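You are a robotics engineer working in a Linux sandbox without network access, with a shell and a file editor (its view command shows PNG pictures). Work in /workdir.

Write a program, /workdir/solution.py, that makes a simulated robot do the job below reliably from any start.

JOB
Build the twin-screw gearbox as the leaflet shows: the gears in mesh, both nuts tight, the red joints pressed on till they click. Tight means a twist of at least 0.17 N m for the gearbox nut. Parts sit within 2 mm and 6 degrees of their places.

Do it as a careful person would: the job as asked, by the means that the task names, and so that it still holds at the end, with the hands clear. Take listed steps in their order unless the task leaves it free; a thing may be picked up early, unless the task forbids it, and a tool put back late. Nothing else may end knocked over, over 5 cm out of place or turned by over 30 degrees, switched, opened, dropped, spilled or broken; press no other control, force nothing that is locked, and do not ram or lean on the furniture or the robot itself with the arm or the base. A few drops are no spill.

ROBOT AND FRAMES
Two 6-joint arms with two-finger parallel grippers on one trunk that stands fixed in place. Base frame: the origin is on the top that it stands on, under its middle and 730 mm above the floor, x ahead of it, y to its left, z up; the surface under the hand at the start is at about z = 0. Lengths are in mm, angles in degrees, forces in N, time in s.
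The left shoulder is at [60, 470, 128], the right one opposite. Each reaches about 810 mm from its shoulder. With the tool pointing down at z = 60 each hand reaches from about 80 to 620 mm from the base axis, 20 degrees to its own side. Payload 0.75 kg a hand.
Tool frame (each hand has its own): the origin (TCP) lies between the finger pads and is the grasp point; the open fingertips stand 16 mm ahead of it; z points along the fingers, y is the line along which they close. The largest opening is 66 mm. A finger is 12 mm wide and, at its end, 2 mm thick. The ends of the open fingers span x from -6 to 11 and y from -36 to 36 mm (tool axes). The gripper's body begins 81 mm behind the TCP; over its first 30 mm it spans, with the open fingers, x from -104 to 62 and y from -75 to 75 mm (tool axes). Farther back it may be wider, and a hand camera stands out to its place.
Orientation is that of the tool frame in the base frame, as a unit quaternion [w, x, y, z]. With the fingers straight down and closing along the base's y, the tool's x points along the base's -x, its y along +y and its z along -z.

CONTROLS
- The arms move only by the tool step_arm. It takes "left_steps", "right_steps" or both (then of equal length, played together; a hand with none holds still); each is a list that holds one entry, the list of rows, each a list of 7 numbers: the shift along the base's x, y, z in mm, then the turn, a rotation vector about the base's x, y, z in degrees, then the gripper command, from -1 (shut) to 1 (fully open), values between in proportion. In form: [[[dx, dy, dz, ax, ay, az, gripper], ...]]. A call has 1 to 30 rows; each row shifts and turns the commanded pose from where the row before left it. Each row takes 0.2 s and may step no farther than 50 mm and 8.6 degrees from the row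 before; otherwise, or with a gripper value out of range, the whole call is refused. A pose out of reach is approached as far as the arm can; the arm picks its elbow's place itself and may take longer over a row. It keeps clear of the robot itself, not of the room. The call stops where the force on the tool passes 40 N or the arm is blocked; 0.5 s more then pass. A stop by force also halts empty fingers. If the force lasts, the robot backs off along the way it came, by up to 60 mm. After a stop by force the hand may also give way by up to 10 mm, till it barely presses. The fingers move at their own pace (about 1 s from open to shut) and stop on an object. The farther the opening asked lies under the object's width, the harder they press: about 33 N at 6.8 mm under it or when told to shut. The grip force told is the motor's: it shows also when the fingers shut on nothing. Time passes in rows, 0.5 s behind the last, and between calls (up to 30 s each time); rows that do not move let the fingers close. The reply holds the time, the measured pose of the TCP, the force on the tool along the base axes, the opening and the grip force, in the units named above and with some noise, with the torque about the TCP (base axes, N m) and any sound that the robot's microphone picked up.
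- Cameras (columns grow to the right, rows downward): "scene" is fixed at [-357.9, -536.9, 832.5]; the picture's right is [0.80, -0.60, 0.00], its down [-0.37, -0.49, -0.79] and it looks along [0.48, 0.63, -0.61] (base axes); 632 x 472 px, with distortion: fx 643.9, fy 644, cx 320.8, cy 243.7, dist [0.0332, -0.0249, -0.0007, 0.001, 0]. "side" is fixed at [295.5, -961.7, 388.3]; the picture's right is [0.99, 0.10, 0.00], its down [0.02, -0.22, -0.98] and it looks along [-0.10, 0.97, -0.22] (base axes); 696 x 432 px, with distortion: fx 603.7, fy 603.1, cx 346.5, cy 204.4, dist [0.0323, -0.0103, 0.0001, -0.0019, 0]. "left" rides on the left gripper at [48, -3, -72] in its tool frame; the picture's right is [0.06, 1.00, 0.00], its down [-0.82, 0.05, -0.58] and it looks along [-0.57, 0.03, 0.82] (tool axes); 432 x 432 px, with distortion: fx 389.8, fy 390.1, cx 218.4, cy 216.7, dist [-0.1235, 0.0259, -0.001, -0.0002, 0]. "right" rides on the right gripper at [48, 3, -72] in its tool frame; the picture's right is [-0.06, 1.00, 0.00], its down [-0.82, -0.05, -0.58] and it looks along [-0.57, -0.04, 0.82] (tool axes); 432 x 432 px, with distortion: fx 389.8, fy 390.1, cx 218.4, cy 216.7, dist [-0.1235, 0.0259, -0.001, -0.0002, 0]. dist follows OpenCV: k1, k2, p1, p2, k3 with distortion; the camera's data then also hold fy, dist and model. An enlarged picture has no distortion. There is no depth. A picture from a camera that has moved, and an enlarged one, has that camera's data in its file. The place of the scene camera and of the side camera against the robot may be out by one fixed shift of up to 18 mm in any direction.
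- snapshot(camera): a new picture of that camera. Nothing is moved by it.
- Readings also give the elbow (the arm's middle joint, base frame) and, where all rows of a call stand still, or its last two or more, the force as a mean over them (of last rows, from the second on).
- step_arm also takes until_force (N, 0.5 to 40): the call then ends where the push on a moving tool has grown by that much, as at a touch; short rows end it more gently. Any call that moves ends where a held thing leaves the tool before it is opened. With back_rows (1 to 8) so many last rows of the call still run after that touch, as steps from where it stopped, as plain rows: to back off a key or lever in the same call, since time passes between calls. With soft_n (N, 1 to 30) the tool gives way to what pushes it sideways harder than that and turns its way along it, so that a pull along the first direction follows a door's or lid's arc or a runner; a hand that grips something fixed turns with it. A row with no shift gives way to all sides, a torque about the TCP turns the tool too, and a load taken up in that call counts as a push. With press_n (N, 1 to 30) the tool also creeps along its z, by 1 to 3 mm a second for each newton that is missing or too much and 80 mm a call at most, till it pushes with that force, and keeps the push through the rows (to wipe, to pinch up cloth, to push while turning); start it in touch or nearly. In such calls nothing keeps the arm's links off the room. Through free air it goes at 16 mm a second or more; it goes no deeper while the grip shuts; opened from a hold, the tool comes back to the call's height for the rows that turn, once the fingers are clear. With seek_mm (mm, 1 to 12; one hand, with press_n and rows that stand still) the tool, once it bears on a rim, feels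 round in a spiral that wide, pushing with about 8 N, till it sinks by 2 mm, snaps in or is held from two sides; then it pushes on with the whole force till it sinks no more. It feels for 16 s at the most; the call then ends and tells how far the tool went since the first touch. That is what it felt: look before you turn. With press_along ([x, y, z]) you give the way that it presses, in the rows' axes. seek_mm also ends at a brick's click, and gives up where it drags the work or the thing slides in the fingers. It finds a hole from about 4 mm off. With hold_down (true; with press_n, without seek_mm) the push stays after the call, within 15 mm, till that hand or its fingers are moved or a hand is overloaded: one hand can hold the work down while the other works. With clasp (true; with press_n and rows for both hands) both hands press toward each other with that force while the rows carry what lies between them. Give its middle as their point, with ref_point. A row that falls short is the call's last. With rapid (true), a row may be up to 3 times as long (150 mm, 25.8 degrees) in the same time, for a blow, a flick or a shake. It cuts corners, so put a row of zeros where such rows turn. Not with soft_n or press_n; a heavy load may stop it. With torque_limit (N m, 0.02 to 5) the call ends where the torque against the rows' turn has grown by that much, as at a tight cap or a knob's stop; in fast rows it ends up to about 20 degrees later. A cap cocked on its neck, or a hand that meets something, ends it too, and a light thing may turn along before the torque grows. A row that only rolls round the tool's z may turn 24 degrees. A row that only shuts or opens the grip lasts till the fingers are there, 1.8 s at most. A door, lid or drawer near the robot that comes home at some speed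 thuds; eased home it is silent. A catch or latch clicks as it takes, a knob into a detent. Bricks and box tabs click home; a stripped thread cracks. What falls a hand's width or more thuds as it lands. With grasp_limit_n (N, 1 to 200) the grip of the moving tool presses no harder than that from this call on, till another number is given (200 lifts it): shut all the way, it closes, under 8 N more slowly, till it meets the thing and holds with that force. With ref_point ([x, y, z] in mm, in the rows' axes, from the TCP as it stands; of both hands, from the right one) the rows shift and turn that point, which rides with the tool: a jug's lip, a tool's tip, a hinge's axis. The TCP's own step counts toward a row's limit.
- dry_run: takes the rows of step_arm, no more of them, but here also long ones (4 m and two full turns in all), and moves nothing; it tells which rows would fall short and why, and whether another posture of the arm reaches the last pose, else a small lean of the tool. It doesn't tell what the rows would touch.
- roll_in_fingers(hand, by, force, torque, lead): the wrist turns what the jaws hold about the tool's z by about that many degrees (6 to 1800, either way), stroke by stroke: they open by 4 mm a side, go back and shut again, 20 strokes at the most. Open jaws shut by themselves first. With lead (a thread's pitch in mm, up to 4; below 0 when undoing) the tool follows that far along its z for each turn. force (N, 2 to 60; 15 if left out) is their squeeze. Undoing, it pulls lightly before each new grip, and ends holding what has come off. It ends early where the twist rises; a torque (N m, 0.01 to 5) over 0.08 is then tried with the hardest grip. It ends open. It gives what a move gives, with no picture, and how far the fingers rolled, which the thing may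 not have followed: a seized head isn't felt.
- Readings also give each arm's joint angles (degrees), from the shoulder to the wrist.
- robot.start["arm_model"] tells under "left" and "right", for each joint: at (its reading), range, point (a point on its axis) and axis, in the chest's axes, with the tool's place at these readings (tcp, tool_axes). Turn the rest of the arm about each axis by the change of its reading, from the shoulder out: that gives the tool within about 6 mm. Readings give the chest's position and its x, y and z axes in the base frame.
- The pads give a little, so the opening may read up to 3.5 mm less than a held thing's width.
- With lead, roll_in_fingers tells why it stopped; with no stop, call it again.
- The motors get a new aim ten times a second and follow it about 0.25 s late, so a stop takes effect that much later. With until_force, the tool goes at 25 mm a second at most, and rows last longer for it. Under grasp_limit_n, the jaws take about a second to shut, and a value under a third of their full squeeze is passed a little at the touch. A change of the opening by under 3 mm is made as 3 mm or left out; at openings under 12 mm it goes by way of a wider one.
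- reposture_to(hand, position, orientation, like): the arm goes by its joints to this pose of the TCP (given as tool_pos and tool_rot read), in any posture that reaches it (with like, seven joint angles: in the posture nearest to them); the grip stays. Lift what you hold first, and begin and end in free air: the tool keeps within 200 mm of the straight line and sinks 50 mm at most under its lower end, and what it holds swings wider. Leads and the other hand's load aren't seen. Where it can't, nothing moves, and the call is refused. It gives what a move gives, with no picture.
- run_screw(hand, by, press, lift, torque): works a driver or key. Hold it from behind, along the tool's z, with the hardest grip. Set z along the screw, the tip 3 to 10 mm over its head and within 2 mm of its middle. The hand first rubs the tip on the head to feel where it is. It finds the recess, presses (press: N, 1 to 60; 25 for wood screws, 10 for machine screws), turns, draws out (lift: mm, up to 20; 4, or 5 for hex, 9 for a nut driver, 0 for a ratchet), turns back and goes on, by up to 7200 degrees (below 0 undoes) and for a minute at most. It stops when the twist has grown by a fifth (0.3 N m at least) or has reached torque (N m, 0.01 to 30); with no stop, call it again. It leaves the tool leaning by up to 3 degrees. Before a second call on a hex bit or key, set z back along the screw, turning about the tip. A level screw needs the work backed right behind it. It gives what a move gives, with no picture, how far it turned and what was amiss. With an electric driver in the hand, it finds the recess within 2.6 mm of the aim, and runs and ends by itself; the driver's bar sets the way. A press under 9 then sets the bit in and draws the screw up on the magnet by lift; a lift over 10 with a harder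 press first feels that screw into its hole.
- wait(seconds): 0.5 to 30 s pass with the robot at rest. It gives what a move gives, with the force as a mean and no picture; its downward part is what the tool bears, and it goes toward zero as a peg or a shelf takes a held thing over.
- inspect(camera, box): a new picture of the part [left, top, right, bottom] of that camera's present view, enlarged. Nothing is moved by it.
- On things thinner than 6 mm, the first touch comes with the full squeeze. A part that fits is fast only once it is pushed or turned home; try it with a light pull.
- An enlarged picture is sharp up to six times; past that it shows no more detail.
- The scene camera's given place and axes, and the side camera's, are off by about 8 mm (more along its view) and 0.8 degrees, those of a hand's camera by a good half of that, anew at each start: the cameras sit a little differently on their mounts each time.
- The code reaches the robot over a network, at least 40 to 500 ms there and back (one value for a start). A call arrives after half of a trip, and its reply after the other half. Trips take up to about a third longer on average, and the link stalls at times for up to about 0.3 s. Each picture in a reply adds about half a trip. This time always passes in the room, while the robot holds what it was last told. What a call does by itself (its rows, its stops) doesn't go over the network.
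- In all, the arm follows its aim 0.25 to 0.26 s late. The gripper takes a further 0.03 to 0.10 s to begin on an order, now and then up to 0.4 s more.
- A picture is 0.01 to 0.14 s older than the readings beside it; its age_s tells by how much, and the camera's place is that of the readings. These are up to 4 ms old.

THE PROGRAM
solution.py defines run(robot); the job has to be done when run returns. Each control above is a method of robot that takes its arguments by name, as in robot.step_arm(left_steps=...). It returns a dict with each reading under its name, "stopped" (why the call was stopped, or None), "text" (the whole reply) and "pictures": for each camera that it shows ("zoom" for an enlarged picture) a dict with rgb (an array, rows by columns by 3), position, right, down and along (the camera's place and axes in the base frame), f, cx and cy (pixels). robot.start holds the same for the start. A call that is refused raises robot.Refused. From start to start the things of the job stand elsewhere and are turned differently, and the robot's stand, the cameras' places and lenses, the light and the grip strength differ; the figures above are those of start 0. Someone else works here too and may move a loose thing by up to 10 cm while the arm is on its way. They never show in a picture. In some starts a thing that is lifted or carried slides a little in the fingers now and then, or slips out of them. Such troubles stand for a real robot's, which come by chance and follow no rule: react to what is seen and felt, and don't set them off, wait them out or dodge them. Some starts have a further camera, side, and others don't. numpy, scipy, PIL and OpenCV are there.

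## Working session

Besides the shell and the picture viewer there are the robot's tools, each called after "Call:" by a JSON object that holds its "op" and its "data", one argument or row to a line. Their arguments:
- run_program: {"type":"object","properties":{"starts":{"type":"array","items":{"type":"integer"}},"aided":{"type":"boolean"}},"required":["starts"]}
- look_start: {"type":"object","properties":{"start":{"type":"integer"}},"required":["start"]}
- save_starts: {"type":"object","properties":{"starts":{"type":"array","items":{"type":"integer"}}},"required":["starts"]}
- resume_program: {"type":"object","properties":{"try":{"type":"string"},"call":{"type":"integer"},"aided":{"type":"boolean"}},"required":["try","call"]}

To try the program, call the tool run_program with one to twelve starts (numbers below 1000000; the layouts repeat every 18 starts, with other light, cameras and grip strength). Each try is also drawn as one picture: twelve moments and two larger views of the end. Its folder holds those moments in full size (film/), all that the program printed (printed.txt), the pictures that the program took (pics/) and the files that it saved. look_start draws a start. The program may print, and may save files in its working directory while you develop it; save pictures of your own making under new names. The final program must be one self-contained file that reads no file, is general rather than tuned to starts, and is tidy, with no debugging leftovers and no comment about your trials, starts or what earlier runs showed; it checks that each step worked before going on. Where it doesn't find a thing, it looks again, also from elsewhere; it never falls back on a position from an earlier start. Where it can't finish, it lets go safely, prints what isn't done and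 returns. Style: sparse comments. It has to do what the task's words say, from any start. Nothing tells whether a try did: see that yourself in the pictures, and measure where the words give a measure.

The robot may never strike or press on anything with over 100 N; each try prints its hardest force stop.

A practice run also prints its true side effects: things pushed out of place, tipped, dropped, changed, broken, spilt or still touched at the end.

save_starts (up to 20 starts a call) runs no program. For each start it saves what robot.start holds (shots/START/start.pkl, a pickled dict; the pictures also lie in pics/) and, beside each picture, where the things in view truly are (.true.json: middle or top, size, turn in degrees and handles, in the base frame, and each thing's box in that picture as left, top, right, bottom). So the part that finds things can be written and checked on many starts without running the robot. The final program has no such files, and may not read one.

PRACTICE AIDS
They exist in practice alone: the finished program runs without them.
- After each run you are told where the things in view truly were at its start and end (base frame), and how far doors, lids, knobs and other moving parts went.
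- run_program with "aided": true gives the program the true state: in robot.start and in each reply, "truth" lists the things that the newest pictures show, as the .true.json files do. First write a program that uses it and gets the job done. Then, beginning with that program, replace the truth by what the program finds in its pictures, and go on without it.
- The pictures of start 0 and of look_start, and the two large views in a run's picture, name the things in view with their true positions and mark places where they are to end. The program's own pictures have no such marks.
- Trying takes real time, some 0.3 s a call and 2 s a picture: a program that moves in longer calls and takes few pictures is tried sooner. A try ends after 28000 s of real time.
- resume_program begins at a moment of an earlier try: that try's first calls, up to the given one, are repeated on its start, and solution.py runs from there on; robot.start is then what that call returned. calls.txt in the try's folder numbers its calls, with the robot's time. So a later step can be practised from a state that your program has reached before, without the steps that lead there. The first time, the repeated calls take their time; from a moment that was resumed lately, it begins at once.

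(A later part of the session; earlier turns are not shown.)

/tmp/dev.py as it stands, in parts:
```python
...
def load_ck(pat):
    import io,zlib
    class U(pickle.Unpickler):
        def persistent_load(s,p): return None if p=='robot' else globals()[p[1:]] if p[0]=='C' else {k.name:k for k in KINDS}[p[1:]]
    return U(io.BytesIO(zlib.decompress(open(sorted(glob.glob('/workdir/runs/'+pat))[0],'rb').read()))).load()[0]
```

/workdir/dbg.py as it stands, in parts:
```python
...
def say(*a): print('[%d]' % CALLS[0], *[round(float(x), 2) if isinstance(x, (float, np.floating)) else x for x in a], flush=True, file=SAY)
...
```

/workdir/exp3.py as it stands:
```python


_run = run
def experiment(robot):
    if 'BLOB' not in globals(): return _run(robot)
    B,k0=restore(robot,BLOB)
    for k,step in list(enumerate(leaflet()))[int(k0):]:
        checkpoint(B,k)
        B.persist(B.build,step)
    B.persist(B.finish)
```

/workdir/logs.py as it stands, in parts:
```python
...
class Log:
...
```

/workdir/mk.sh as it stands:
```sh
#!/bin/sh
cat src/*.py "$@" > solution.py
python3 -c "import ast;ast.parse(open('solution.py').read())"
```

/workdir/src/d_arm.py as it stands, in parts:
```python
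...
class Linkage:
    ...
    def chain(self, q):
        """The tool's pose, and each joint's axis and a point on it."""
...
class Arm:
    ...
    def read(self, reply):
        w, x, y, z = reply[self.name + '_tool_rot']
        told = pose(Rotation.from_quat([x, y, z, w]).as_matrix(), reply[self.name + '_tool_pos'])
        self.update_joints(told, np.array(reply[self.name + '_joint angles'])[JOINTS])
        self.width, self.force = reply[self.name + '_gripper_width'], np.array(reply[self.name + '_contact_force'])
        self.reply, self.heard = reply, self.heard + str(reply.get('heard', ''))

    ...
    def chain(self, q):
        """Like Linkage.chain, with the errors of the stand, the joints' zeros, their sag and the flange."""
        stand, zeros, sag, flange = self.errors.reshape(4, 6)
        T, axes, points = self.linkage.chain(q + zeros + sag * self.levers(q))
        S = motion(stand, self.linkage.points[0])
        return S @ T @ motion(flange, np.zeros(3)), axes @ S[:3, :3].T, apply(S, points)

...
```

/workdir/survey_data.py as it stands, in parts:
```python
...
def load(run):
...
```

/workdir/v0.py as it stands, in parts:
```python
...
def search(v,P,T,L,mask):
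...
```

```bash
cd /workdir && cat > /tmp/t_sum.py <<'E'
import sys,glob,re,pickle
for d in sorted(glob.glob('/workdir/runs/%s_*'%sys.argv[1])):
    S=open(d+'/say.txt').read();L=pickle.load(open(d+'/log.pkl','rb'))
    cin=' '.join('%s%s'%(m[1][0],round(float(m[2]))) for m in re.findall(r'cinch (\S+) (\w+) (\S+)',S))
    pr=' '.join(re.findall(r' press (\d+)',S))
    fmax=max((float((m['force']**2).sum()**.5),m['call'],m['who'].split('<')[1] if '<' in m['who'] else '') for m in L['moves'])
    odd=[(c,l[:70]) for c,n,o,t in L['texts'] for l in t.split('\n') if re.search('leant|blocked|thud|crack|left the tool',l)]
    print(d.split('_')[-1],'seek',S.count(' seek'),'MOVE',S.count('MOVE'),'| cinch',cin,'| press',pr,'| fmax %.0f %d %s'%fmax,odd[:3])
E
python3 /tmp/t_sum.py 028
```

```text
start18 seek 2 MOVE 2 | cinch T21 T21 T13 T14 | press 10 10 | fmax 17 31 travel []
start19 seek 2 MOVE 2 | cinch T34 T36 T16 F43 T15 | press 10 10 | fmax 17 702  []
start20 seek 2 MOVE 1 | cinch F43 F44 F44 T3 T4 F44 F43 T13 T38 | press 10 10 | fmax 19 572 move_to []
start21 seek 2 MOVE 3 | cinch F43 F43 T1 T2 T11 T10 | press 10 10 | fmax 20 643 travel []
start22 seek 0 MOVE 0 | cinch  | press  | fmax 18 111 travel []
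start23 seek 2 MOVE 3 | cinch T32 T34 T36 F43 T17 | press 10 10 | fmax 20 686 move_to []
start24 seek 5 MOVE 2 | cinch T39 T43 T22 T22 | press 10 18 10 | fmax 22 553 travel []
start25 seek 4 MOVE 4 | cinch F43 F42 T24 T1 F44 F43 T41 T20 | press 10 10 18 | fmax 21 767 move_to []
start27 seek 5 MOVE 3 | cinch T21 T20 T13 T13 | press 10 10 | fmax 20 688  []
start30 seek 4 MOVE 3 | cinch F43 T9 T5 T35 T34 | press 10 18 10 | fmax 20 612 move_to []
start33 seek 1 MOVE 0 | cinch T34 T34 F44 T33 T37 | press 10 18 10 | fmax 27 536 move_to []
start35 seek 1 MOVE 3 | cinch F43 T3 T1 T32 T12 | press 10 18 10 | fmax 19 721  [(266, 'stopped in row 6 (left hand): the held thing left the tool; the comman')]
```

```bash
cd /workdir && ./mk.sh exp3.py dbg.py; python3 lint.py | grep -v "unused local"; rm -rf old/src_028; cp -r src old/src_028; df -h /workdir | tail -1
```

```text
undefined BLOB in experiment
unused globals ['finger_shape', 'os']
unused attrs ['__getattr__', 'persistent_id', 'persistent_load', 'reducer_override']
unknown attrs ['cost', 'lean', 'posture']
/dev/vda        252G  6.5G   75G   8% /
```

Call:
{"op": "run_program", "data": {
  "starts": [22,26,28,29,31,32,34,36,37,38,39,40]
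}}

```text
start 22: the program ran to its end; ended at 1657 s after 749 calls; force stops 0; side effects: none; picture: runs/029_start22/film.png
truly, at the start (base frame, mm): bronze bush middle [208.0, 46.0, 8.0], turned -175.0 degrees; bronze bush middle [425.0, -39.0, 8.0], turned 142.0 degrees; bronze bush middle [466.0, -80.0, 8.0], turned -163.0 degrees; bronze bush middle [410.0, 130.0, 8.0], turned 33.0 degrees; large gear middle [522.0, 373.0, 32.0], turned -153.0 degrees; small gear middle [187.0, 170.0, 6.0], turned -147.0 degrees; spacer sleeve middle [207.0, 113.0, 14.0], turned -50.0 degrees; large gear middle [259.0, 312.0, 32.0], turned -177.0 degrees; small gear middle [278.0, 80.0, 6.0], turned 15.0 degrees; spacer sleeve middle [425.0, 15.0, 14.0], turned 123.0 degrees; bearing bar middle [465.0, 88.0, 17.0], turned -90.0 degrees; gearbox nut middle [320.0, -119.0, 7.0], turned -103.0 degrees; drive joint middle [118.0, -4.0, 8.0], turned -53.0 degrees; gearbox nut middle [252.0, -12.0, 7.0], turned 24.0 degrees; drive joint middle [177.0, 2.0, 8.0], turned 5.0 degrees; pump nut middle [320.0, -255.0, 96.0], turned -90.0 degrees
truly, at the end (base frame, mm): bronze bush middle [340.0, 102.0, 75.0], turned 154.0 degrees; bronze bush middle [340.0, 18.0, 110.0], turned 102.0 degrees; bronze bush middle [340.0, 102.0, 110.0], turned 48.0 degrees; bronze bush middle [340.0, 18.0, 75.0], turned 63.0 degrees; large gear middle [340.0, 102.0, 100.0], turned 36.0 degrees; small gear middle [340.0, 49.0, 88.0], turned 80.0 degrees; spacer sleeve middle [340.0, 144.0, 88.0], turned -20.0 degrees; large gear middle [340.0, 18.0, 100.0], turned -129.0 degrees; small gear middle [340.0, 70.0, 88.0], turned 83.0 degrees; spacer sleeve middle [340.0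, -24.0, 88.0], turned 137.0 degrees; bearing bar middle [340.0, 60.0, 106.0], turned -90.0 degrees; gearbox nut middle [340.0, -24.0, 116.0], turned -168.0 degrees; drive joint middle [340.0, 102.0, 135.0], turned -75.0 degrees; gearbox nut middle [340.0, 144.0, 116.0], turned 58.0 degrees; drive joint middle [340.0, 18.0, 135.0], turned 32.0 degrees; pump nut middle [320.0, -345.0, 96.0], turned -90.0 degrees
Trying again: the small gear is not where it was.
calls 749 clock 1656.7 cpu 139

start 26: the program ran to its end; ended at 837 s after 311 calls; force stops 8, the hardest at 57 N; side effects: none; picture: runs/029_start26/film.png
truly, at the start (base frame, mm): bronze bush middle [339.0, -73.0, 8.0], turned -69.0 degrees; bronze bush middle [302.0, 404.0, 8.0], turned 53.0 degrees; bronze bush middle [81.0, 264.0, 8.0], turned 131.0 degrees; bronze bush middle [90.0, -83.0, 8.0], turned 74.0 degrees; large gear middle [-41.0, 254.0, 32.0], turned -174.0 degrees; small gear middle [258.0, 478.0, 6.0], turned -48.0 degrees; spacer sleeve middle [164.0, 175.0, 14.0], turned -3.0 degrees; large gear middle [174.0, 326.0, 27.0], turned -72.0 degrees; small gear middle [405.0, 380.0, 6.0], turned -146.0 degrees; spacer sleeve middle [237.0, 433.0, 14.0], turned 98.0 degrees; bearing bar middle [324.0, 220.0, 17.0], turned -95.0 degrees; gearbox nut middle [127.0, 109.0, 7.0], turned 65.0 degrees; drive joint middle [197.0, -117.0, 8.0], turned -168.0 degrees; gearbox nut middle [95.0, -9.0, 7.0], turned 56.0 degrees; drive joint middle [372.0, -19.0, 8.0], turned 145.0 degrees; pump nut middle [220.0, -295.0, 96.0], turned -90.0 degrees
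truly, at the end (base frame, mm): bronze bush middle [339.0, -73.0, 8.0], turned -69.0 degrees; bronze bush middle [240.0, 68.0, 75.0], turned 159.0 degrees; bronze bush middle [240.0, 152.0, 75.0], turned 163.0 degrees; bronze bush middle [90.0, -83.0, 8.0], turned 74.0 degrees; large gear middle [241.0, 152.0, 100.0], turned -136.0 degrees; small gear middle [240.0, 99.0, 88.0], turned -52.0 degrees; spacer sleeve middle [164.0, 175.0, 14.0], turned -3.0 degrees; large gear middle [240.0, 67.0, 100.0], turned 13.0 degrees; small gear middle [397.0, 449.0, 6.0], turned -145.0 degrees; spacer sleeve middle [237.0, 433.0, 14.0], turned 98.0 degrees; bearing bar middle [324.0, 220.0, 17.0], turned -95.0 degrees; gearbox nut middle [127.0, 109.0, 7.0], turned 65.0 degrees; drive joint middle [197.0, -117.0, 8.0], turned -168.0 degrees; gearbox nut middle [95.0, -9.0, 7.0], turned 56.0 degrees; drive joint middle [372.0, -19.0, 8.0], turned 145.0 degrees; pump nut middle [220.0, -295.0, 96.0], turned -91.0 degrees
Trying again: the small gear is not where it was.
Trying again: the right arm was stopped: stopped in row 7 (right hand): the force on the tool passed its limit at 56 N (the readings are from after the stop); the commanded pose is now the measured one.
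Trying again: the right arm was stopped: stopped in row 7 (right hand): the force on the tool passed its limit at 48 N (the readings are from after the stop); the commanded pose is now the measured one.
Trying again: the right arm was stopped: stopped in row 7 (right hand): the force on the tool passed its limit at 40 N (the readings are from after the stop); the commanded pose is now the measured one.
Trying again: the right arm was stopped: stopped in row 7 (right hand): the force on the tool passed its limit at 57 N (the readings are from after the stop); the commanded pose is now the measured one.
Trying again: the left arm was stopped: stopped in row 25 (left hand): the force on the tool passed its limit at 40 N (the readings are from after the stop); the commanded pose is now the measured one.
Trying again: the right arm was stopped: stopped in row 4 (right hand): the force on the tool passed its limit at 40 N (the readings are from after the stop); the commanded pose is now the measured one.
Trying again: the right arm was stopped: stopped in row 7 (right hand): the force on the tool passed its limit at 50 N (the readings are from after the stop); the commanded pose is now the measured one.
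Given up: the right arm was stopped: stopped in row 29 (right hand): the force on the tool passed its limit at 51 N (the readings are from after the stop); the commanded pose is now the measured one. Not done: small gear, sleeve, sleeve, bar, nut, nut, bush, bush, joint, joint.
calls 311 clock 836.7 cpu 316

start 28: the program ran to its end; ended at 1817 s after 736 calls; force stops 0; side effects: none; picture: runs/029_start28/film.png
truly, at the start (base frame, mm): bronze bush middle [420.0, -54.0, 8.0], turned 131.0 degrees; bronze bush middle [88.0, 174.0, 8.0], turned 174.0 degrees; bronze bush middle [242.0, -77.0, 8.0], turned 153.0 degrees; bronze bush middle [390.0, 188.0, 8.0], turned -51.0 degrees; large gear middle [313.0, 413.0, 32.0], turned 49.0 degrees; small gear middle [473.0, 335.0, 6.0], turned 13.0 degrees; spacer sleeve middle [444.0, 222.0, 14.0], turned -40.0 degrees; large gear middle [321.0, 191.0, 27.0], turned -156.0 degrees; small gear middle [429.0, 285.0, 6.0], turned 165.0 degrees; spacer sleeve middle [498.0, 231.0, 14.0], turned -22.0 degrees; bearing bar middle [462.0, 92.0, 17.0], turned -102.0 degrees; gearbox nut middle [177.0, 107.0, 7.0], turned -11.0 degrees; drive joint middle [415.0, -150.0, 8.0], turned 111.0 degrees; gearbox nut middle [147.0, -8.0, 7.0], turned -142.0 degrees; drive joint middle [236.0, 145.0, 8.0], turned 36.0 degrees; pump nut middle [320.0, -255.0, 96.0], turned -90.0 degrees
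truly, at the end (base frame, mm): bronze bush middle [340.0, 102.0, 110.0], turned 72.0 degrees; bronze bush middle [340.0, 102.0, 75.0], turned 103.0 degrees; bronze bush middle [341.0, 18.0, 110.0], turned 19.0 degrees; bronze bush middle [340.0, 18.0, 75.0], turned -23.0 degrees; large gear middle [340.0, 18.0, 100.0], turned 25.0 degrees; small gear middle [340.0, 70.0, 88.0], turned -14.0 degrees; spacer sleeve middle [340.0, -24.0, 88.0], turned 65.0 degrees; large gear middle [340.0, 102.0, 100.0], turned -147.0 degrees; small gear middle [340.0, 49.0, 88.0], turned -102.0 degrees; spacer sleeve middle [340.0, 144.0, 88.0], turned 173.0 degrees; bearing bar middle [340.0, 60.0, 106.0], turned -90.0 degrees; gearbox nut middle [340.0, 144.0, 116.0], turned -120.0 degrees; drive joint middle [340.0, 102.0, 135.0], turned -163.0 degrees; gearbox nut middle [340.0, -24.0, 116.0], turned 177.0 degrees; drive joint middle [341.0, 18.0, 135.0], turned -138.0 degrees; pump nut middle [320.0, -345.0, 96.0], turned -90.0 degrees
calls 736 clock 1816.8 cpu 139

start 29: the program ran to its end; ended at 1478 s after 725 calls; force stops 0; side effects: none; picture: runs/029_start29/film.png
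truly, at the start (base frame, mm): bronze bush middle [111.0, 97.0, 8.0], turned -121.0 degrees; bronze bush middle [450.0, -93.0, 8.0], turned 99.0 degrees; bronze bush middle [263.0, -14.0, 8.0], turned 5.0 degrees; bronze bush middle [231.0, -72.0, 8.0], turned -62.0 degrees; large gear middle [237.0, 162.0, 32.0], turned -122.0 degrees; small gear middle [418.0, 207.0, 6.0], turned 3.0 degrees; spacer sleeve middle [145.0, 230.0, 14.0], turned 98.0 degrees; large gear middle [412.0, 352.0, 32.0], turned -34.0 degrees; small gear middle [218.0, -9.0, 6.0], turned 62.0 degrees; spacer sleeve middle [230.0, 240.0, 14.0], turned 83.0 degrees; bearing bar middle [453.0, 72.0, 17.0], turned -98.0 degrees; gearbox nut middle [247.0, 59.0, 7.0], turned 167.0 degrees; drive joint middle [305.0, 183.0, 8.0], turned -146.0 degrees; gearbox nut middle [424.0, -183.0, 7.0], turned -79.0 degrees; drive joint middle [395.0, 105.0, 8.0], turned 73.0 degrees; pump nut middle [320.0, -345.0, 96.0], turned -90.0 degrees
truly, at the end (base frame, mm): bronze bush middle [340.0, 18.0, 75.0], turned -3.0 degrees; bronze bush middle [340.0, 102.0, 110.0], turned 24.0 degrees; bronze bush middle [340.0, 102.0, 75.0], turned -39.0 degrees; bronze bush middle [340.0, 18.0, 110.0], turned 168.0 degrees; large gear middle [340.0, 102.0, 100.0], turned -32.0 degrees; small gear middle [340.0, 50.0, 88.0], turned 128.0 degrees; spacer sleeve middle [340.0, 144.0, 88.0], turned 113.0 degrees; large gear middle [340.0, 18.0, 100.0], turned 141.0 degrees; small gear middle [340.0, 71.0, 88.0], turned 117.0 degrees; spacer sleeve middle [340.0, -25.0, 88.0], turned -112.0 degrees; bearing bar middle [341.0, 60.0, 106.0], turned -90.0 degrees; gearbox nut middle [340.0, 144.0, 116.0], turned 176.0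 degrees; drive joint middle [340.0, 18.0, 135.0], turned 161.0 degrees; gearbox nut middle [340.0, -24.0, 116.0], turned -86.0 degrees; drive joint middle [340.0, 102.0, 135.0], turned -143.0 degrees; pump nut middle [320.0, -345.0, 96.0], turned -90.0 degrees
calls 725 clock 1478.3 cpu 133

start 31: the program ran to its end; ended at 1679 s after 754 calls; force stops 0; side effects: none; picture: runs/029_start31/film.png
truly, at the start (base frame, mm): bronze bush middle [485.0, 401.0, 8.0], turned -20.0 degrees; bronze bush middle [504.0, 113.0, 8.0], turned 158.0 degrees; bronze bush middle [134.0, 45.0, 8.0], turned -125.0 degrees; bronze bush middle [410.0, -96.0, 8.0], turned -168.0 degrees; large gear middle [146.0, 135.0, 32.0], turned 62.0 degrees; small gear middle [383.0, 230.0, 6.0], turned -144.0 degrees; spacer sleeve middle [221.0, 265.0, 14.0], turned -50.0 degrees; large gear middle [363.0, 482.0, 32.0], turned 17.0 degrees; small gear middle [212.0, 141.0, 6.0], turned 163.0 degrees; spacer sleeve middle [170.0, 210.0, 14.0], turned 130.0 degrees; bearing bar middle [453.0, 203.0, 17.0], turned -93.0 degrees; gearbox nut middle [249.0, 62.0, 7.0], turned 30.0 degrees; drive joint middle [434.0, 56.0, 8.0], turned -29.0 degrees; gearbox nut middle [449.0, -159.0, 7.0], turned -93.0 degrees; drive joint middle [509.0, 58.0, 8.0], turned 90.0 degrees; gear holder middle [340.0, 335.0, 10.0], turned -90.0 degrees
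truly, at the end (base frame, mm): bronze bush middle [340.0, 152.0, 75.0], turned 159.0 degrees; bronze bush middle [340.0, 68.0, 110.0], turned -9.0 degrees; bronze bush middle [340.0, 68.0, 75.0], turned 25.0 degrees; bronze bush middle [341.0, 152.0, 110.0], turned -153.0 degrees; large gear middle [340.0, 68.0, 100.0], turned -129.0 degrees; small gear middle [340.0, 120.0, 88.0], turned 38.0 degrees; spacer sleeve middle [340.0, 26.0, 88.0], turned 24.0 degrees; large gear middle [341.0, 152.0, 100.0], turned -33.0 degrees; small gear middle [340.0, 99.0, 88.0], turned -104.0 degrees; spacer sleeve middle [340.0, 194.0, 88.0], turned 173.0 degrees; bearing bar middle [341.0, 110.0, 106.0], turned -90.0 degrees; gearbox nut middle [340.0, 26.0, 116.0], turned -157.0 degrees; drive joint middle [340.0, 68.0, 135.0], turned 120.0 degrees; gearbox nut middle [340.0, 194.0, 116.0], turned 142.0 degrees; drive joint middle [341.0, 152.0, 135.0], turned -121.0 degrees; pump nut middle [320.0, -295.0, 96.0], turned -90.0 degrees
Trying again: the bush is not where it was.
calls 754 clock 1679.2 cpu 151

start 32: the program ran to its end; ended at 1662 s after 791 calls; force stops 0; side effects: none; picture: runs/029_start32/film.png
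truly, at the start (base frame, mm): bronze bush middle [92.0, -75.0, 8.0], turned -12.0 degrees; bronze bush middle [508.0, 201.0, 8.0], turned -121.0 degrees; bronze bush middle [405.0, 67.0, 8.0], turned 75.0 degrees; bronze bush middle [311.0, -174.0, 8.0], turned -127.0 degrees; large gear middle [488.0, 345.0, 32.0], turned -27.0 degrees; small gear middle [425.0, 212.0, 6.0], turned -147.0 degrees; spacer sleeve middle [76.0, 182.0, 14.0], turned -117.0 degrees; large gear middle [142.0, 252.0, 32.0], turned 171.0 degrees; small gear middle [252.0, 361.0, 6.0], turned -34.0 degrees; spacer sleeve middle [286.0, 424.0, 14.0], turned 157.0 degrees; bearing bar middle [477.0, -24.0, 17.0], turned -83.0 degrees; gearbox nut middle [260.0, 13.0, 7.0], turned 11.0 degrees; drive joint middle [259.0, 121.0, 8.0], turned 3.0 degrees; gearbox nut middle [285.0, 68.0, 7.0], turned -35.0 degrees; drive joint middle [195.0, 55.0, 8.0], turned 138.0 degrees; pump nut middle [320.0, -345.0, 96.0], turned -90.0 degrees
truly, at the end (base frame, mm): bronze bush middle [340.0, 18.0, 110.0], turned 106.0 degrees; bronze bush middle [340.0, 102.0, 75.0], turned -91.0 degrees; bronze bush middle [340.0, 18.0, 75.0], turned -56.0 degrees; bronze bush middle [340.0, 102.0, 110.0], turned 38.0 degrees; large gear middle [340.0, 102.0, 100.0], turned -135.0 degrees; small gear middle [340.0, 70.0, 88.0], turned -166.0 degrees; spacer sleeve middle [340.0, -24.0, 88.0], turned -56.0 degrees; large gear middle [340.0, 18.0, 100.0], turned -116.0 degrees; small gear middle [340.0, 49.0, 88.0], turned 102.0 degrees; spacer sleeve middle [340.0, 144.0, 88.0], turned 143.0 degrees; bearing bar middle [340.0, 60.0, 106.0], turned -90.0 degrees; gearbox nut middle [340.0, -24.0, 116.0], turned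 -138.0 degrees; drive joint middle [339.0, 18.0, 136.0], turned -158.0 degrees; gearbox nut middle [340.0, 144.0, 116.0], turned -24.0 degrees; drive joint middle [340.0, 102.0, 135.0], turned 110.0 degrees; pump nut middle [320.0, -345.0, 96.0], turned -90.0 degrees
Trying again: the large gear is not where it was.
Trying again: the base does not show.
calls 791 clock 1662.3 cpu 145

start 34: the program ran to its end; ended at 1369 s after 658 calls; force stops 0; side effects: none; picture: runs/029_start34/film.png
truly, at the start (base frame, mm): bronze bush middle [238.0, 165.0, 8.0], turned 53.0 degrees; bronze bush middle [386.0, 127.0, 8.0], turned -120.0 degrees; bronze bush middle [220.0, 391.0, 8.0], turned -128.0 degrees; bronze bush middle [482.0, 318.0, 8.0], turned 87.0 degrees; large gear middle [493.0, 598.0, 32.0], turned -84.0 degrees; small gear middle [207.0, 495.0, 6.0], turned 87.0 degrees; spacer sleeve middle [211.0, 310.0, 14.0], turned -149.0 degrees; large gear middle [164.0, 586.0, 32.0], turned 74.0 degrees; small gear middle [470.0, 463.0, 6.0], turned 116.0 degrees; spacer sleeve middle [260.0, 367.0, 14.0], turned -125.0 degrees; bearing bar middle [430.0, 217.0, 17.0], turned -91.0 degrees; gearbox nut middle [430.0, 52.0, 7.0], turned -19.0 degrees; drive joint middle [234.0, 36.0, 8.0], turned 100.0 degrees; gearbox nut middle [231.0, 243.0, 7.0], turned 135.0 degrees; drive joint middle [318.0, 86.0, 8.0], turned 86.0 degrees; gear holder middle [340.0, 485.0, 10.0], turned -90.0 degrees
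truly, at the end (base frame, mm): bronze bush middle [340.0, 218.0, 75.0], turned 79.0 degrees; bronze bush middle [340.0, 218.0, 110.0], turned 33.0 degrees; bronze bush middle [340.0, 302.0, 75.0], turned -160.0 degrees; bronze bush middle [340.0, 302.0, 110.0], turned -18.0 degrees; large gear middle [340.0, 302.0, 100.0], turned -135.0 degrees; small gear middle [340.0, 250.0, 88.0], turned 155.0 degrees; spacer sleeve middle [340.0, 176.0, 88.0], turned 1.0 degrees; large gear middle [340.0, 218.0, 100.0], turned 78.0 degrees; small gear middle [340.0, 270.0, 88.0], turned -39.0 degrees; spacer sleeve middle [340.0, 344.0, 88.0], turned -79.0 degrees; bearing bar middle [340.0, 261.0, 106.0], turned -90.0 degrees; gearbox nut middle [340.0, 344.0, 116.0], turned -145.0 degrees; drive joint middle [340.0, 302.0, 135.0], turned -107.0 degrees; gearbox nut middle [340.0, 176.0, 116.0], turned -85.0 degrees; drive joint middle [340.0, 218.0, 135.0], turned 63.0 degrees; beacon mast middle [372.0, -607.0, 31.0], turned -90.0 degrees
calls 658 clock 1368.6 cpu 136

start 36: the program ran to its end; ended at 1559 s after 753 calls; force stops 0; side effects: none; picture: runs/029_start36/film.png
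truly, at the start (base frame, mm): bronze bush middle [151.0, 178.0, 8.0], turned -98.0 degrees; bronze bush middle [178.0, 369.0, 8.0], turned -99.0 degrees; bronze bush middle [403.0, -59.0, 8.0], turned 109.0 degrees; bronze bush middle [341.0, 140.0, 8.0], turned 62.0 degrees; large gear middle [7.0, 318.0, 32.0], turned 69.0 degrees; small gear middle [224.0, 231.0, 6.0], turned 165.0 degrees; spacer sleeve middle [70.0, 117.0, 14.0], turned -158.0 degrees; large gear middle [396.0, 375.0, 32.0], turned -164.0 degrees; small gear middle [174.0, 299.0, 6.0], turned -115.0 degrees; spacer sleeve middle [367.0, 233.0, 14.0], turned -91.0 degrees; bearing bar middle [434.0, 206.0, 17.0], turned -99.0 degrees; gearbox nut middle [191.0, 6.0, 7.0], turned -36.0 degrees; drive joint middle [211.0, 142.0, 8.0], turned -110.0 degrees; gearbox nut middle [381.0, 62.0, 7.0], turned -121.0 degrees; drive joint middle [151.0, -124.0, 8.0], turned -24.0 degrees; pump nut middle [270.0, -295.0, 96.0], turned -90.0 degrees
truly, at the end (base frame, mm): bronze bush middle [290.0, 152.0, 75.0], turned -82.0 degrees; bronze bush middle [290.0, 68.0, 75.0], turned -42.0 degrees; bronze bush middle [290.0, 152.0, 110.0], turned 34.0 degrees; bronze bush middle [290.0, 68.0, 110.0], turned 168.0 degrees; large gear middle [290.0, 152.0, 100.0], turned 97.0 degrees; small gear middle [290.0, 100.0, 88.0], turned 51.0 degrees; spacer sleeve middle [290.0, 27.0, 88.0], turned -129.0 degrees; large gear middle [290.0, 68.0, 100.0], turned -166.0 degrees; small gear middle [290.0, 120.0, 88.0], turned -64.0 degrees; spacer sleeve middle [291.0, 194.0, 88.0], turned 101.0 degrees; bearing bar middle [290.0, 109.0, 106.0], turned -90.0 degrees; gearbox nut middle [290.0, 194.0, 116.0],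 turned -2.0 degrees; drive joint middle [290.0, 68.0, 135.0], turned 12.0 degrees; gearbox nut middle [290.0, 26.0, 116.0], turned -131.0 degrees; drive joint middle [291.0, 152.0, 135.0], turned -30.0 degrees; pump nut middle [270.0, -295.0, 96.0], turned -90.0 degrees
Trying again: the sleeve is not where it was.
Trying again: the joint slid in the fingers.
Trying again: the base does not show.
calls 753 clock 1559.4 cpu 137

start 37: the program ran to its end; ended at 1525 s after 718 calls; force stops 0; side effects: none; picture: runs/029_start37/film.png
truly, at the start (base frame, mm): bronze bush middle [265.0, -80.0, 8.0], turned 167.0 degrees; bronze bush middle [249.0, -139.0, 8.0], turned 26.0 degrees; bronze bush middle [24.0, 254.0, 8.0], turned -171.0 degrees; bronze bush middle [221.0, -2.0, 8.0], turned -154.0 degrees; large gear middle [341.0, 453.0, 32.0], turned -178.0 degrees; small gear middle [371.0, 37.0, 6.0], turned -50.0 degrees; spacer sleeve middle [435.0, 454.0, 14.0], turned 56.0 degrees; large gear middle [396.0, 312.0, 32.0], turned 149.0 degrees; small gear middle [194.0, 456.0, 6.0], turned -70.0 degrees; spacer sleeve middle [360.0, 185.0, 14.0], turned -112.0 degrees; bearing bar middle [424.0, 156.0, 17.0], turned -84.0 degrees; gearbox nut middle [200.0, 218.0, 7.0], turned 161.0 degrees; drive joint middle [433.0, -41.0, 8.0], turned -109.0 degrees; gearbox nut middle [380.0, -34.0, 7.0], turned -172.0 degrees; drive joint middle [176.0, -6.0, 8.0], turned 141.0 degrees; pump nut middle [270.0, -295.0, 96.0], turned -90.0 degrees
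truly, at the end (base frame, mm): bronze bush middle [290.0, 68.0, 110.0], turned 105.0 degrees; bronze bush middle [290.0, 152.0, 110.0], turned 123.0 degrees; bronze bush middle [290.0, 68.0, 75.0], turned -82.0 degrees; bronze bush middle [290.0, 152.0, 75.0], turned -66.0 degrees; large gear middle [290.0, 152.0, 100.0], turned 134.0 degrees; small gear middle [290.0, 120.0, 88.0], turned -167.0 degrees; spacer sleeve middle [290.0, 194.0, 88.0], turned -95.0 degrees; large gear middle [290.0, 68.0, 100.0], turned -26.0 degrees; small gear middle [290.0, 100.0, 88.0], turned -2.0 degrees; spacer sleeve middle [290.0, 26.0, 88.0], turned -22.0 degrees; bearing bar middle [290.0, 109.0, 106.0], turned -90.0 degrees; gearbox nut middle [290.0, 26.0, 116.0], turned 156.0 degrees; drive joint middle [290.0, 152.0, 135.0], turned -75.0 degrees; gearbox nut middle [290.0, 194.0, 116.0], turned -11.0 degrees; drive joint middle [290.0, 68.0, 135.0], turned -150.0 degrees; pump nut middle [270.0, -295.0, 96.0], turned -90.0 degrees
calls 718 clock 1524.4 cpu 132

start 38: the program ran to its end; ended at 1549 s after 721 calls; force stops 0; side effects: none; picture: runs/029_start38/film.png
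truly, at the start (base frame, mm): bronze bush middle [246.0, -27.0, 8.0], turned 112.0 degrees; bronze bush middle [130.0, 310.0, 8.0], turned 51.0 degrees; bronze bush middle [173.0, -132.0, 8.0], turned 120.0 degrees; bronze bush middle [294.0, -100.0, 8.0], turned 151.0 degrees; large gear middle [291.0, 185.0, 32.0], turned -138.0 degrees; small gear middle [83.0, 176.0, 6.0], turned 57.0 degrees; spacer sleeve middle [352.0, 325.0, 14.0], turned -152.0 degrees; large gear middle [169.0, 25.0, 32.0], turned -22.0 degrees; small gear middle [135.0, 207.0, 6.0], turned 104.0 degrees; spacer sleeve middle [393.0, 346.0, 14.0], turned -111.0 degrees; bearing bar middle [394.0, 127.0, 17.0], turned -84.0 degrees; gearbox nut middle [327.0, -27.0, 7.0], turned 169.0 degrees; drive joint middle [170.0, -66.0, 8.0], turned 19.0 degrees; gearbox nut middle [119.0, -57.0, 7.0], turned -112.0 degrees; drive joint middle [314.0, 291.0, 8.0], turned -85.0 degrees; leaflet middle [546.0, 245.0, 133.0], turned -89.0 degrees
truly, at the end (base frame, mm): bronze bush middle [240.0, 68.0, 110.0], turned -129.0 degrees; bronze bush middle [240.0, 68.0, 75.0], turned 145.0 degrees; bronze bush middle [240.0, 152.0, 110.0], turned 78.0 degrees; bronze bush middle [240.0, 152.0, 75.0], turned 57.0 degrees; large gear middle [240.0, 152.0, 100.0], turned -44.0 degrees; small gear middle [240.0, 121.0, 88.0], turned 89.0 degrees; spacer sleeve middle [240.0, 26.0, 88.0], turned -61.0 degrees; large gear middle [240.0, 68.0, 100.0], turned 90.0 degrees; small gear middle [240.0, 100.0, 88.0], turned -129.0 degrees; spacer sleeve middle [240.0, 194.0, 88.0], turned -65.0 degrees; bearing bar middle [240.0, 111.0, 106.0], turned -90.0 degrees; gearbox nut middle [240.0, 26.0, 116.0],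 turned 153.0 degrees; drive joint middle [240.0, 152.0, 135.0], turned 170.0 degrees; gearbox nut middle [240.0, 194.0, 116.0], turned 166.0 degrees; drive joint middle [239.0, 69.0, 135.0], turned 91.0 degrees; pump nut middle [220.0, -295.0, 96.0], turned -90.0 degrees
Trying again: the bush is not where it was.
calls 721 clock 1548.6 cpu 135

start 39: the program ran to its end; ended at 1801 s after 782 calls; force stops 0; side effects: none; picture: runs/029_start39/film.png
truly, at the start (base frame, mm): bronze bush middle [141.0, 60.0, 8.0], turned 99.0 degrees; bronze bush middle [412.0, 190.0, 8.0], turned 151.0 degrees; bronze bush middle [336.0, -175.0, 8.0], turned -101.0 degrees; bronze bush middle [379.0, -142.0, 8.0], turned -10.0 degrees; large gear middle [202.0, 412.0, 32.0], turned 20.0 degrees; small gear middle [88.0, 160.0, 6.0], turned 120.0 degrees; spacer sleeve middle [306.0, 109.0, 14.0], turned -43.0 degrees; large gear middle [344.0, 282.0, 32.0], turned 73.0 degrees; small gear middle [130.0, 273.0, 6.0], turned -56.0 degrees; spacer sleeve middle [298.0, 11.0, 14.0], turned 7.0 degrees; bearing bar middle [375.0, 39.0, 17.0], turned -93.0 degrees; gearbox nut middle [177.0, -79.0, 7.0], turned -139.0 degrees; drive joint middle [96.0, -2.0, 8.0], turned 50.0 degrees; gearbox nut middle [177.0, -188.0, 7.0], turned 77.0 degrees; drive joint middle [234.0, -66.0, 7.0], turned -133.0 degrees; pump nut middle [220.0, -255.0, 96.0], turned -90.0 degrees
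truly, at the end (base frame, mm): bronze bush middle [240.0, 102.0, 75.0], turned 37.0 degrees; bronze bush middle [240.0, 18.0, 75.0], turned 145.0 degrees; bronze bush middle [240.0, 102.0, 110.0], turned 168.0 degrees; bronze bush middle [240.0, 18.0, 110.0], turned 49.0 degrees; large gear middle [240.0, 102.0, 100.0], turned -32.0 degrees; small gear middle [240.0, 70.0, 88.0], turned 167.0 degrees; spacer sleeve middle [240.0, -24.0, 88.0], turned 136.0 degrees; large gear middle [240.0, 18.0, 100.0], turned 52.0 degrees; small gear middle [240.0, 49.0, 88.0], turned 26.0 degrees; spacer sleeve middle [240.0, 144.0, 88.0], turned -99.0 degrees; bearing bar middle [240.0, 60.0, 106.0], turned -90.0 degrees; gearbox nut middle [240.0, -24.0, 116.0], turned 34.0 degrees; drive joint middle [240.0, 18.0, 135.0], turned 89.0 degrees; gearbox nut middle [240.0, 144.0, 116.0], turned -117.0 degrees; drive joint middle [240.0, 102.0, 135.0], turned 106.0 degrees; pump nut middle [220.0, -345.0, 96.0], turned -90.0 degrees
Trying again: the bush is not where it was.
calls 782 clock 1801.0 cpu 158

start 40: the program ran to its end; ended at 1586 s after 772 calls; force stops 0; side effects: none; picture: runs/029_start40/film.png
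truly, at the start (base frame, mm): bronze bush middle [208.0, 46.0, 8.0], turned -175.0 degrees; bronze bush middle [425.0, -39.0, 8.0], turned 142.0 degrees; bronze bush middle [466.0, -79.0, 8.0], turned -163.0 degrees; bronze bush middle [410.0, 130.0, 8.0], turned 33.0 degrees; large gear middle [522.0, 373.0, 32.0], turned -153.0 degrees; small gear middle [187.0, 170.0, 6.0], turned -147.0 degrees; spacer sleeve middle [207.0, 113.0, 14.0], turned -50.0 degrees; large gear middle [259.0, 312.0, 32.0], turned -177.0 degrees; small gear middle [278.0, 80.0, 6.0], turned 15.0 degrees; spacer sleeve middle [425.0, 16.0, 14.0], turned 123.0 degrees; bearing bar middle [465.0, 88.0, 17.0], turned -90.0 degrees; gearbox nut middle [320.0, -119.0, 7.0], turned -103.0 degrees; drive joint middle [118.0, -4.0, 8.0], turned -53.0 degrees; gearbox nut middle [252.0, -12.0, 7.0], turned 24.0 degrees; drive joint middle [177.0, 2.0, 8.0], turned 5.0 degrees; pump nut middle [320.0, -255.0, 96.0], turned -90.0 degrees
truly, at the end (base frame, mm): bronze bush middle [340.0, 102.0, 75.0], turned -173.0 degrees; bronze bush middle [340.0, 18.0, 110.0], turned 116.0 degrees; bronze bush middle [340.0, 102.0, 110.0], turned 60.0 degrees; bronze bush middle [340.0, 18.0, 75.0], turned 60.0 degrees; large gear middle [340.0, 102.0, 100.0], turned 151.0 degrees; small gear middle [340.0, 50.0, 88.0], turned -77.0 degrees; spacer sleeve middle [340.0, 145.0, 88.0], turned -21.0 degrees; large gear middle [340.0, 18.0, 100.0], turned -141.0 degrees; small gear middle [340.0, 71.0, 88.0], turned -68.0 degrees; spacer sleeve middle [340.0, -24.0, 88.0], turned 138.0 degrees; bearing bar middle [340.0, 60.0, 106.0], turned -90.0 degrees; gearbox nut middle [340.0, -24.0, 116.0], turned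 178.0 degrees; drive joint middle [340.0, 102.0, 135.0], turned -74.0 degrees; gearbox nut middle [340.0, 144.0, 116.0], turned 43.0 degrees; drive joint middle [340.0, 18.0, 135.0], turned 100.0 degrees; pump nut middle [320.0, -345.0, 96.0], turned -90.0 degrees
Trying again: the base does not show.
Trying again: the base does not show.
calls 772 clock 1586.3 cpu 148
```

```bash
cd /workdir; sed -n '/small gear/,$p' runs/029_start26/say.txt | grep -v "^\[[0-9]*\]   [a-z]" | cut -c1-150; python3 - <<'E'
import sys; sys.path.insert(0,'/workdir')
from logs import *
B=load_ck('029_start26/ck_05*');L=Log('029_start26')
for m in L.moves:
    if 180<m['call']<275: print(m['call'],m['arm'][0],m['who'][7:],getattr(B,m['arm']).chain(m['q'])[0][:3,3].round(0),m['q'].round(0),'STOP' if m['stopped'] else '',m['force'].round(0) if m['stopped'] else '')
E
for s in 32 36 40; do grep -B4 -A3 "base does not" runs/029_start$s/say.txt | cut -c1-150; echo; done
```

```text
[153] small gear [403.33 387.78   0.  ] [-0.    0.01  1.  ] left direct 1.7 0.0 lean 0.0 [ 14.45   9.54 115.46   1.97  53.7  -51.12]
[155]  pick 0.0 [ 1.5  -2.65  0.53  0.01  0.03 -0.08]
[155] FAILED the small gear is not where it was
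[161] small gear [254.73 482.8    0.  ] [-0.    0.01  1.  ] left direct 1.7 0.0 lean 0.0 [ -4.35 -18.33 147.66   2.63  49.13  79.64]
[163]  pick 0.69 [-1.16  1.43  0.28  0.57  0.24  0.07]
[166]  at [-0.1  -0.19 -0.16  0.03  0.08 -0.36]
[169]  hold [-0.88  0.08 -0.64  0.33 -0.43 -0.43] 22.1
[169]  insert 1.75 [ 63.35  10.9   94.62   2.74  72.72 142.79]
[177]    ! step_arm stopped in row 2 (left hand): it sank and bears again, or is held from two sides; the commanded pose is now the measured one {}
[194] small gear [ 199.37 -242.92    0.  ] [0.86 0.02 0.51] right direct 12.37 2.72 lean -45.0 [  49.58   -1.89  128.57   13.32   65.52 -138.68]
[196]    ! step_arm stopped in row 7 (right hand): the force on the tool passed its limit at 56 N (the readings are from after the stop); the commande
[197] FAILED the right arm was stopped: stopped in row 7 (right hand): the force on the tool passed its limit at 56 N (the readings are from after the
[207] small gear [ 204.16 -244.15    0.  ] [-0.89 -0.02 -0.45] right direct 21.11 11.46 lean -45.0 [  46.83    1.35  127.3    15.54   66.84 -142.63]
[209]    ! step_arm stopped in row 7 (right hand): the force on the tool passed its limit at 48 N (the readings are from after the stop); the commande
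[210] FAILED the right arm was stopped: stopped in row 7 (right hand): the force on the tool passed its limit at 48 N (the readings are from after the
[220] small gear [ 206.68 -246.45   -0.  ] [0.9  0.02 0.43] right direct 25.46 15.82 lean -45.0 [  45.48    2.14  126.66   16.16   68.11 -144.25]
[222]    ! step_arm stopped in row 7 (right hand): the force on the tool passed its limit at 40 N (the readings are from after the stop); the commande
[223] FAILED the right arm was stopped: stopped in row 7 (right hand): the force on the tool passed its limit at 40 N (the readings are from after the
[233] small gear [ 207.13 -242.43   -0.  ] [0.9  0.02 0.43] right MOVE 25.27 5.13 lean -90.0 [ 76.61  -9.44 142.13 -34.86  49.    99.95]
[234]    ! step_arm stopped in row 7 (right hand): the force on the tool passed its limit at 57 N (the readings are from after the stop); the commande
[235] FAILED the right arm was stopped: stopped in row 7 (right hand): the force on the tool passed its limit at 57 N (the readings are from after the
[249] small gear [ 254.05 -195.89    0.  ] [0.58 0.81 0.  ] left direct 14.91 7.12 lean -45.0 [ 66.69  49.26  60.09  50.55  33.76 -99.91]
[251]    ! step_arm stopped in row 25 (left hand): the force on the tool passed its limit at 40 N (the readings are from after the stop); the commande
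[252] FAILED the left arm was stopped: stopped in row 25 (left hand): the force on the tool passed its limit at 40 N (the readings are from after the 
[282] small gear [ 205.5  -244.64    0.  ] [0.92 0.02 0.39] right direct 23.72 14.08 lean -45.0 [  44.67    3.67  125.43   17.62   70.11 -145.71]
[284]    ! step_arm stopped in row 4 (right hand): the force on the tool passed its limit at 40 N (the readings are from after the stop); the commande
[285] FAILED the right arm was stopped: stopped in row 4 (right hand): the force on the tool passed its limit at 40 N (the readings are from after the
[292] small gear [ 205.46 -249.04    0.  ] [0.92 0.02 0.39] right MOVE 26.56 12.28 lean 45.0 [ 43.54   4.31 125.17  17.13  70.17  33.39]
[293]    ! step_arm stopped in row 7 (right hand): the force on the tool passed its limit at 50 N (the readings are from after the stop); the commande
[294] FAILED the right arm was stopped: stopped in row 7 (right hand): the force on the tool passed its limit at 50 N (the readings are from after the
[307] small gear [ 201.77 -236.31    0.  ] [0.94 0.02 0.35] right MOVE 31.98 10.62 lean 75.0 [ 87.51   2.45 134.13 -39.74  66.85 -68.21]
[308]    ! step_arm stopped in row 29 (right hand): the force on the tool passed its limit at 51 N (the readings are from after the stop); the command
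181 l move_to<let_go [244. 110. 118.] [ 63.  11.  97.   2.  70. 143.]  
183 l travel<park [302. 406. 325.] [ 15. -18.  90.   2. 106.   2.]  
184 r travel<go [ 188. -350.  142.] [ 40. -24. 132.   4.  90.   9.]  
186 r travel<go [ 165. -257.  318.] [ 44. -19.  96.  26. 114.  75.]  
188 r travel<go [  64. -257.  323.] [ 68. -24.  98.  26. 115.  74.]  
190 r travel<go [ 271. -359.  320.] [  7. -20.  96.  26. 114.  75.]  
192 r travel<go [ 130. -244.  136.] [ 73. -22. 129.   1.  74.  73.]  
196 r travel<go [ 200. -242.   94.] [  49.   -7.  125.   13.   72. -135.] STOP [-3. -4.  2.]
197 r travel<go [ 199. -242.  115.] [  49.   -8.  122.   13.   78. -134.]  
198 r ecover<persist [ 199. -241.  115.] [  49.   -7.  122.   13.   78. -134.]  
199 r move_to<recover [ 201. -239.  174.] [  49.  -11.  113.   13.   90. -132.]  
200 r travel<go [ 266. -286.  191.] [  40.  -17.  115.    1.   84. -110.]  
205 r travel<go [ 149. -243.  131.] [ 69. -20. 129.   1.  73.  69.]  
209 r travel<go [ 203. -241.   95.] [  47.   -4.  123.   15.   75. -140.] STOP [-1. -2.  2.]
210 r travel<go [ 200. -243.  116.] [  47.   -6.  121.   15.   81. -138.]  
211 r ecover<persist [ 200. -243.  116.] [  47.   -6.  121.   15.   81. -138.]  
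212 r move_to<recover [ 199. -244.  176.] [  47.  -10.  113.   15.   92. -136.]  
213 r travel<go [ 274. -286.  190.] [  39.  -16.  114.    1.   84. -111.]  
218 r travel<go [ 153. -246.  133.] [ 68. -20. 129.   1.  74.  67.]  
222 r travel<go [ 208. -242.   99.] [  46.   -3.  121.   15.   78. -141.] STOP [-1. -2.  1.]
223 r travel<go [ 205. -245.  121.] [  46.   -5.  119.   15.   83. -140.]  
224 r ecover<persist [ 205. -245.  121.] [  46.   -5.  119.   15.   83. -139.]  
225 r move_to<recover [ 206. -245.  178.] [  46.   -8.  111.   14.   94. -137.]  
226 r travel<go [ 276. -289.  191.] [  39.  -16.  113.    1.   84. -112.]  
231 r travel<go [ 153. -245.  133.] [ 68. -20. 128.   1.  73.  68.]  
234 r travel<go [ 187. -249.   83.] [ 74. -15. 136. -19.  60.  88.] STOP [-1. -4. -1.]
235 r travel<go [ 177. -250.   91.] [ 73. -16. 135. -14.  64.  84.]  
236 r ecover<persist [ 177. -250.   92.] [ 73. -16. 135. -14.  64.  84.]  
237 r move_to<recover [ 177. -250.  151.] [ 73. -21. 127. -13.  76.  81.]  
238 r travel<go [ 166. -158.  321.] [ 57.  -3.  79.  26. 111.  80.]  
241 r travel<go [ 154. -261.  323.] [ 87. -21.  96. -24. 114. -77.]  
244 r travel<go [ 249. -123.  130.] [ 61.   8.  98.   1.  76. 151.]  
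247 r travel<go [ 176. -131.  114.] [ 79.   6. 106. -14.  76. 114.]  
250 r travel<park [ 319. -466.  321.] [ -1. -18.  90.   1. 110.  -2.]  
251 l travel<go [ 256. -185.   59.] [ 66.  49.  60.  50.  34. -99.] STOP [ 2. -3.  3.]
252 l travel<go [ 276. -165.   69.] [ 64.  46.  62.  47.  37. -94.]  
253 l ecover<persist [ 276. -165.   69.] [ 64.  46.  62.  47.  37. -94.]  
254 l move_to<recover [ 276. -163.  123.] [ 64.  43.  57.  40.  44. -84.]  
255 l travel<park [298. 403. 322.] [ 16. -19.  91.   2. 106.   3.]  
256 r travel<go [ 217. -384.  130.] [  27.  -35.  139.    1.   77. -123.]  
258 r travel<go [ 324. -237.  189.] [  40.   -2.  100.    1.   85. -110.]  
261 r travel<go [ 253. -280.  191.] [ 44. -18. 115.   1.  84. -47.]  
264 r travel<go [ 355. -357.  320.] [ 35.  -6.  82. -25. 111. -82.]  
267 r travel<go [ 135. -166.  132.] [ 76.  -6. 115.   1.  73. 105.]  
269 r travel<go [ 231. -155.  191.] [61. -1. 98.  1. 85. 91.]  
273 r travel<go [ 344. -174.  132.] [  45.   11.   95.    1.   76. -165.]  
[276]  hold [-0.88 -0.02 -1.57  0.08  0.38  0.04] 25.5
[276]  insert 5.4 [ 60.11  39.74  45.64   8.39  75.16 -28.54]
[278]   hold [-0.09 -0.01  0.14  0.02 -0.07 -0.02]
[278]   base 0.94 28 [-0.21 -0.01  0.01  0.    0.04  0.04]
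[278] FAILED the base does not show
[280]  insert 10.61 [ 60.11  39.79  45.51   8.37  75.31 -28.5 ]
[282]   hold [-0.01 -0.   -0.    0.06  0.01 -0.03]
[282]   base 0.93 61 [-0.2  -0.02 -0.01 -0.    0.13  0.04]

[660] FAILED the joint slid in the fingers
[661]  insert 10.51 [ 79.53   7.62 107.56 -67.13  60.62  95.7 ]
[664]   hold [-0.02  0.01 -0.06  0.01 -0.04 -0.02]
[664]   base 0.18 84 [ 2.48 -1.15  2.61 -0.19 -0.15  0.11]
[664] FAILED the base does not show
[666]  put down at [170.  90.   0.] [0. 0. 1.] 6.23
[670]  down [-0.53  0.19 -1.24 -0.02 -0.03 -0.4 ] [0.  2.1 5.1]
[677] joint [170.02  89.79   0.  ] [-0. -0.  1.] left direct 0.49 0.0 lean 0.0 [ 73.94  14.58 104.62  -2.95  65.42 -91.91]

[278]  hold [-3.26 -0.01 -7.95 -0.3   0.27  0.3 ] 25.3
[278]  insert 2.71 [ 55.02  22.55  73.7    2.86  74.62 -36.84]
[280]   hold [-0.05  0.01  0.    0.02 -0.05 -0.02]
[280]   base 0.0 0 [0. 0. 0. 0. 0. 0.]
[280] FAILED the base does not show
[282]  insert 4.66 [ 59.84  37.09  49.55  -9.13 100.95 148.32]
[285]   hold [ 0.04 -0.01  0.    0.16  0.11 -0.06]
[285]   base 0.0 0 [0. 0. 0. 0. 0. 0.]
[285] FAILED the base does not show
[287]  put down at [450. 110.   0.] [0. 0. 1.] 1.16
[292]  down [ 5.26 -3.79 12.91 -1.51 -1.06  0.1 ] [-2.1  3.2 23.3]
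[299] bar [454.   105.88   0.  ] [-0.01 -0.02  1.  ] left direct 6.13 0.0 lean 0.0 [ 43.23  42.44  59.07  -3.58  77.47 -16.47]
```

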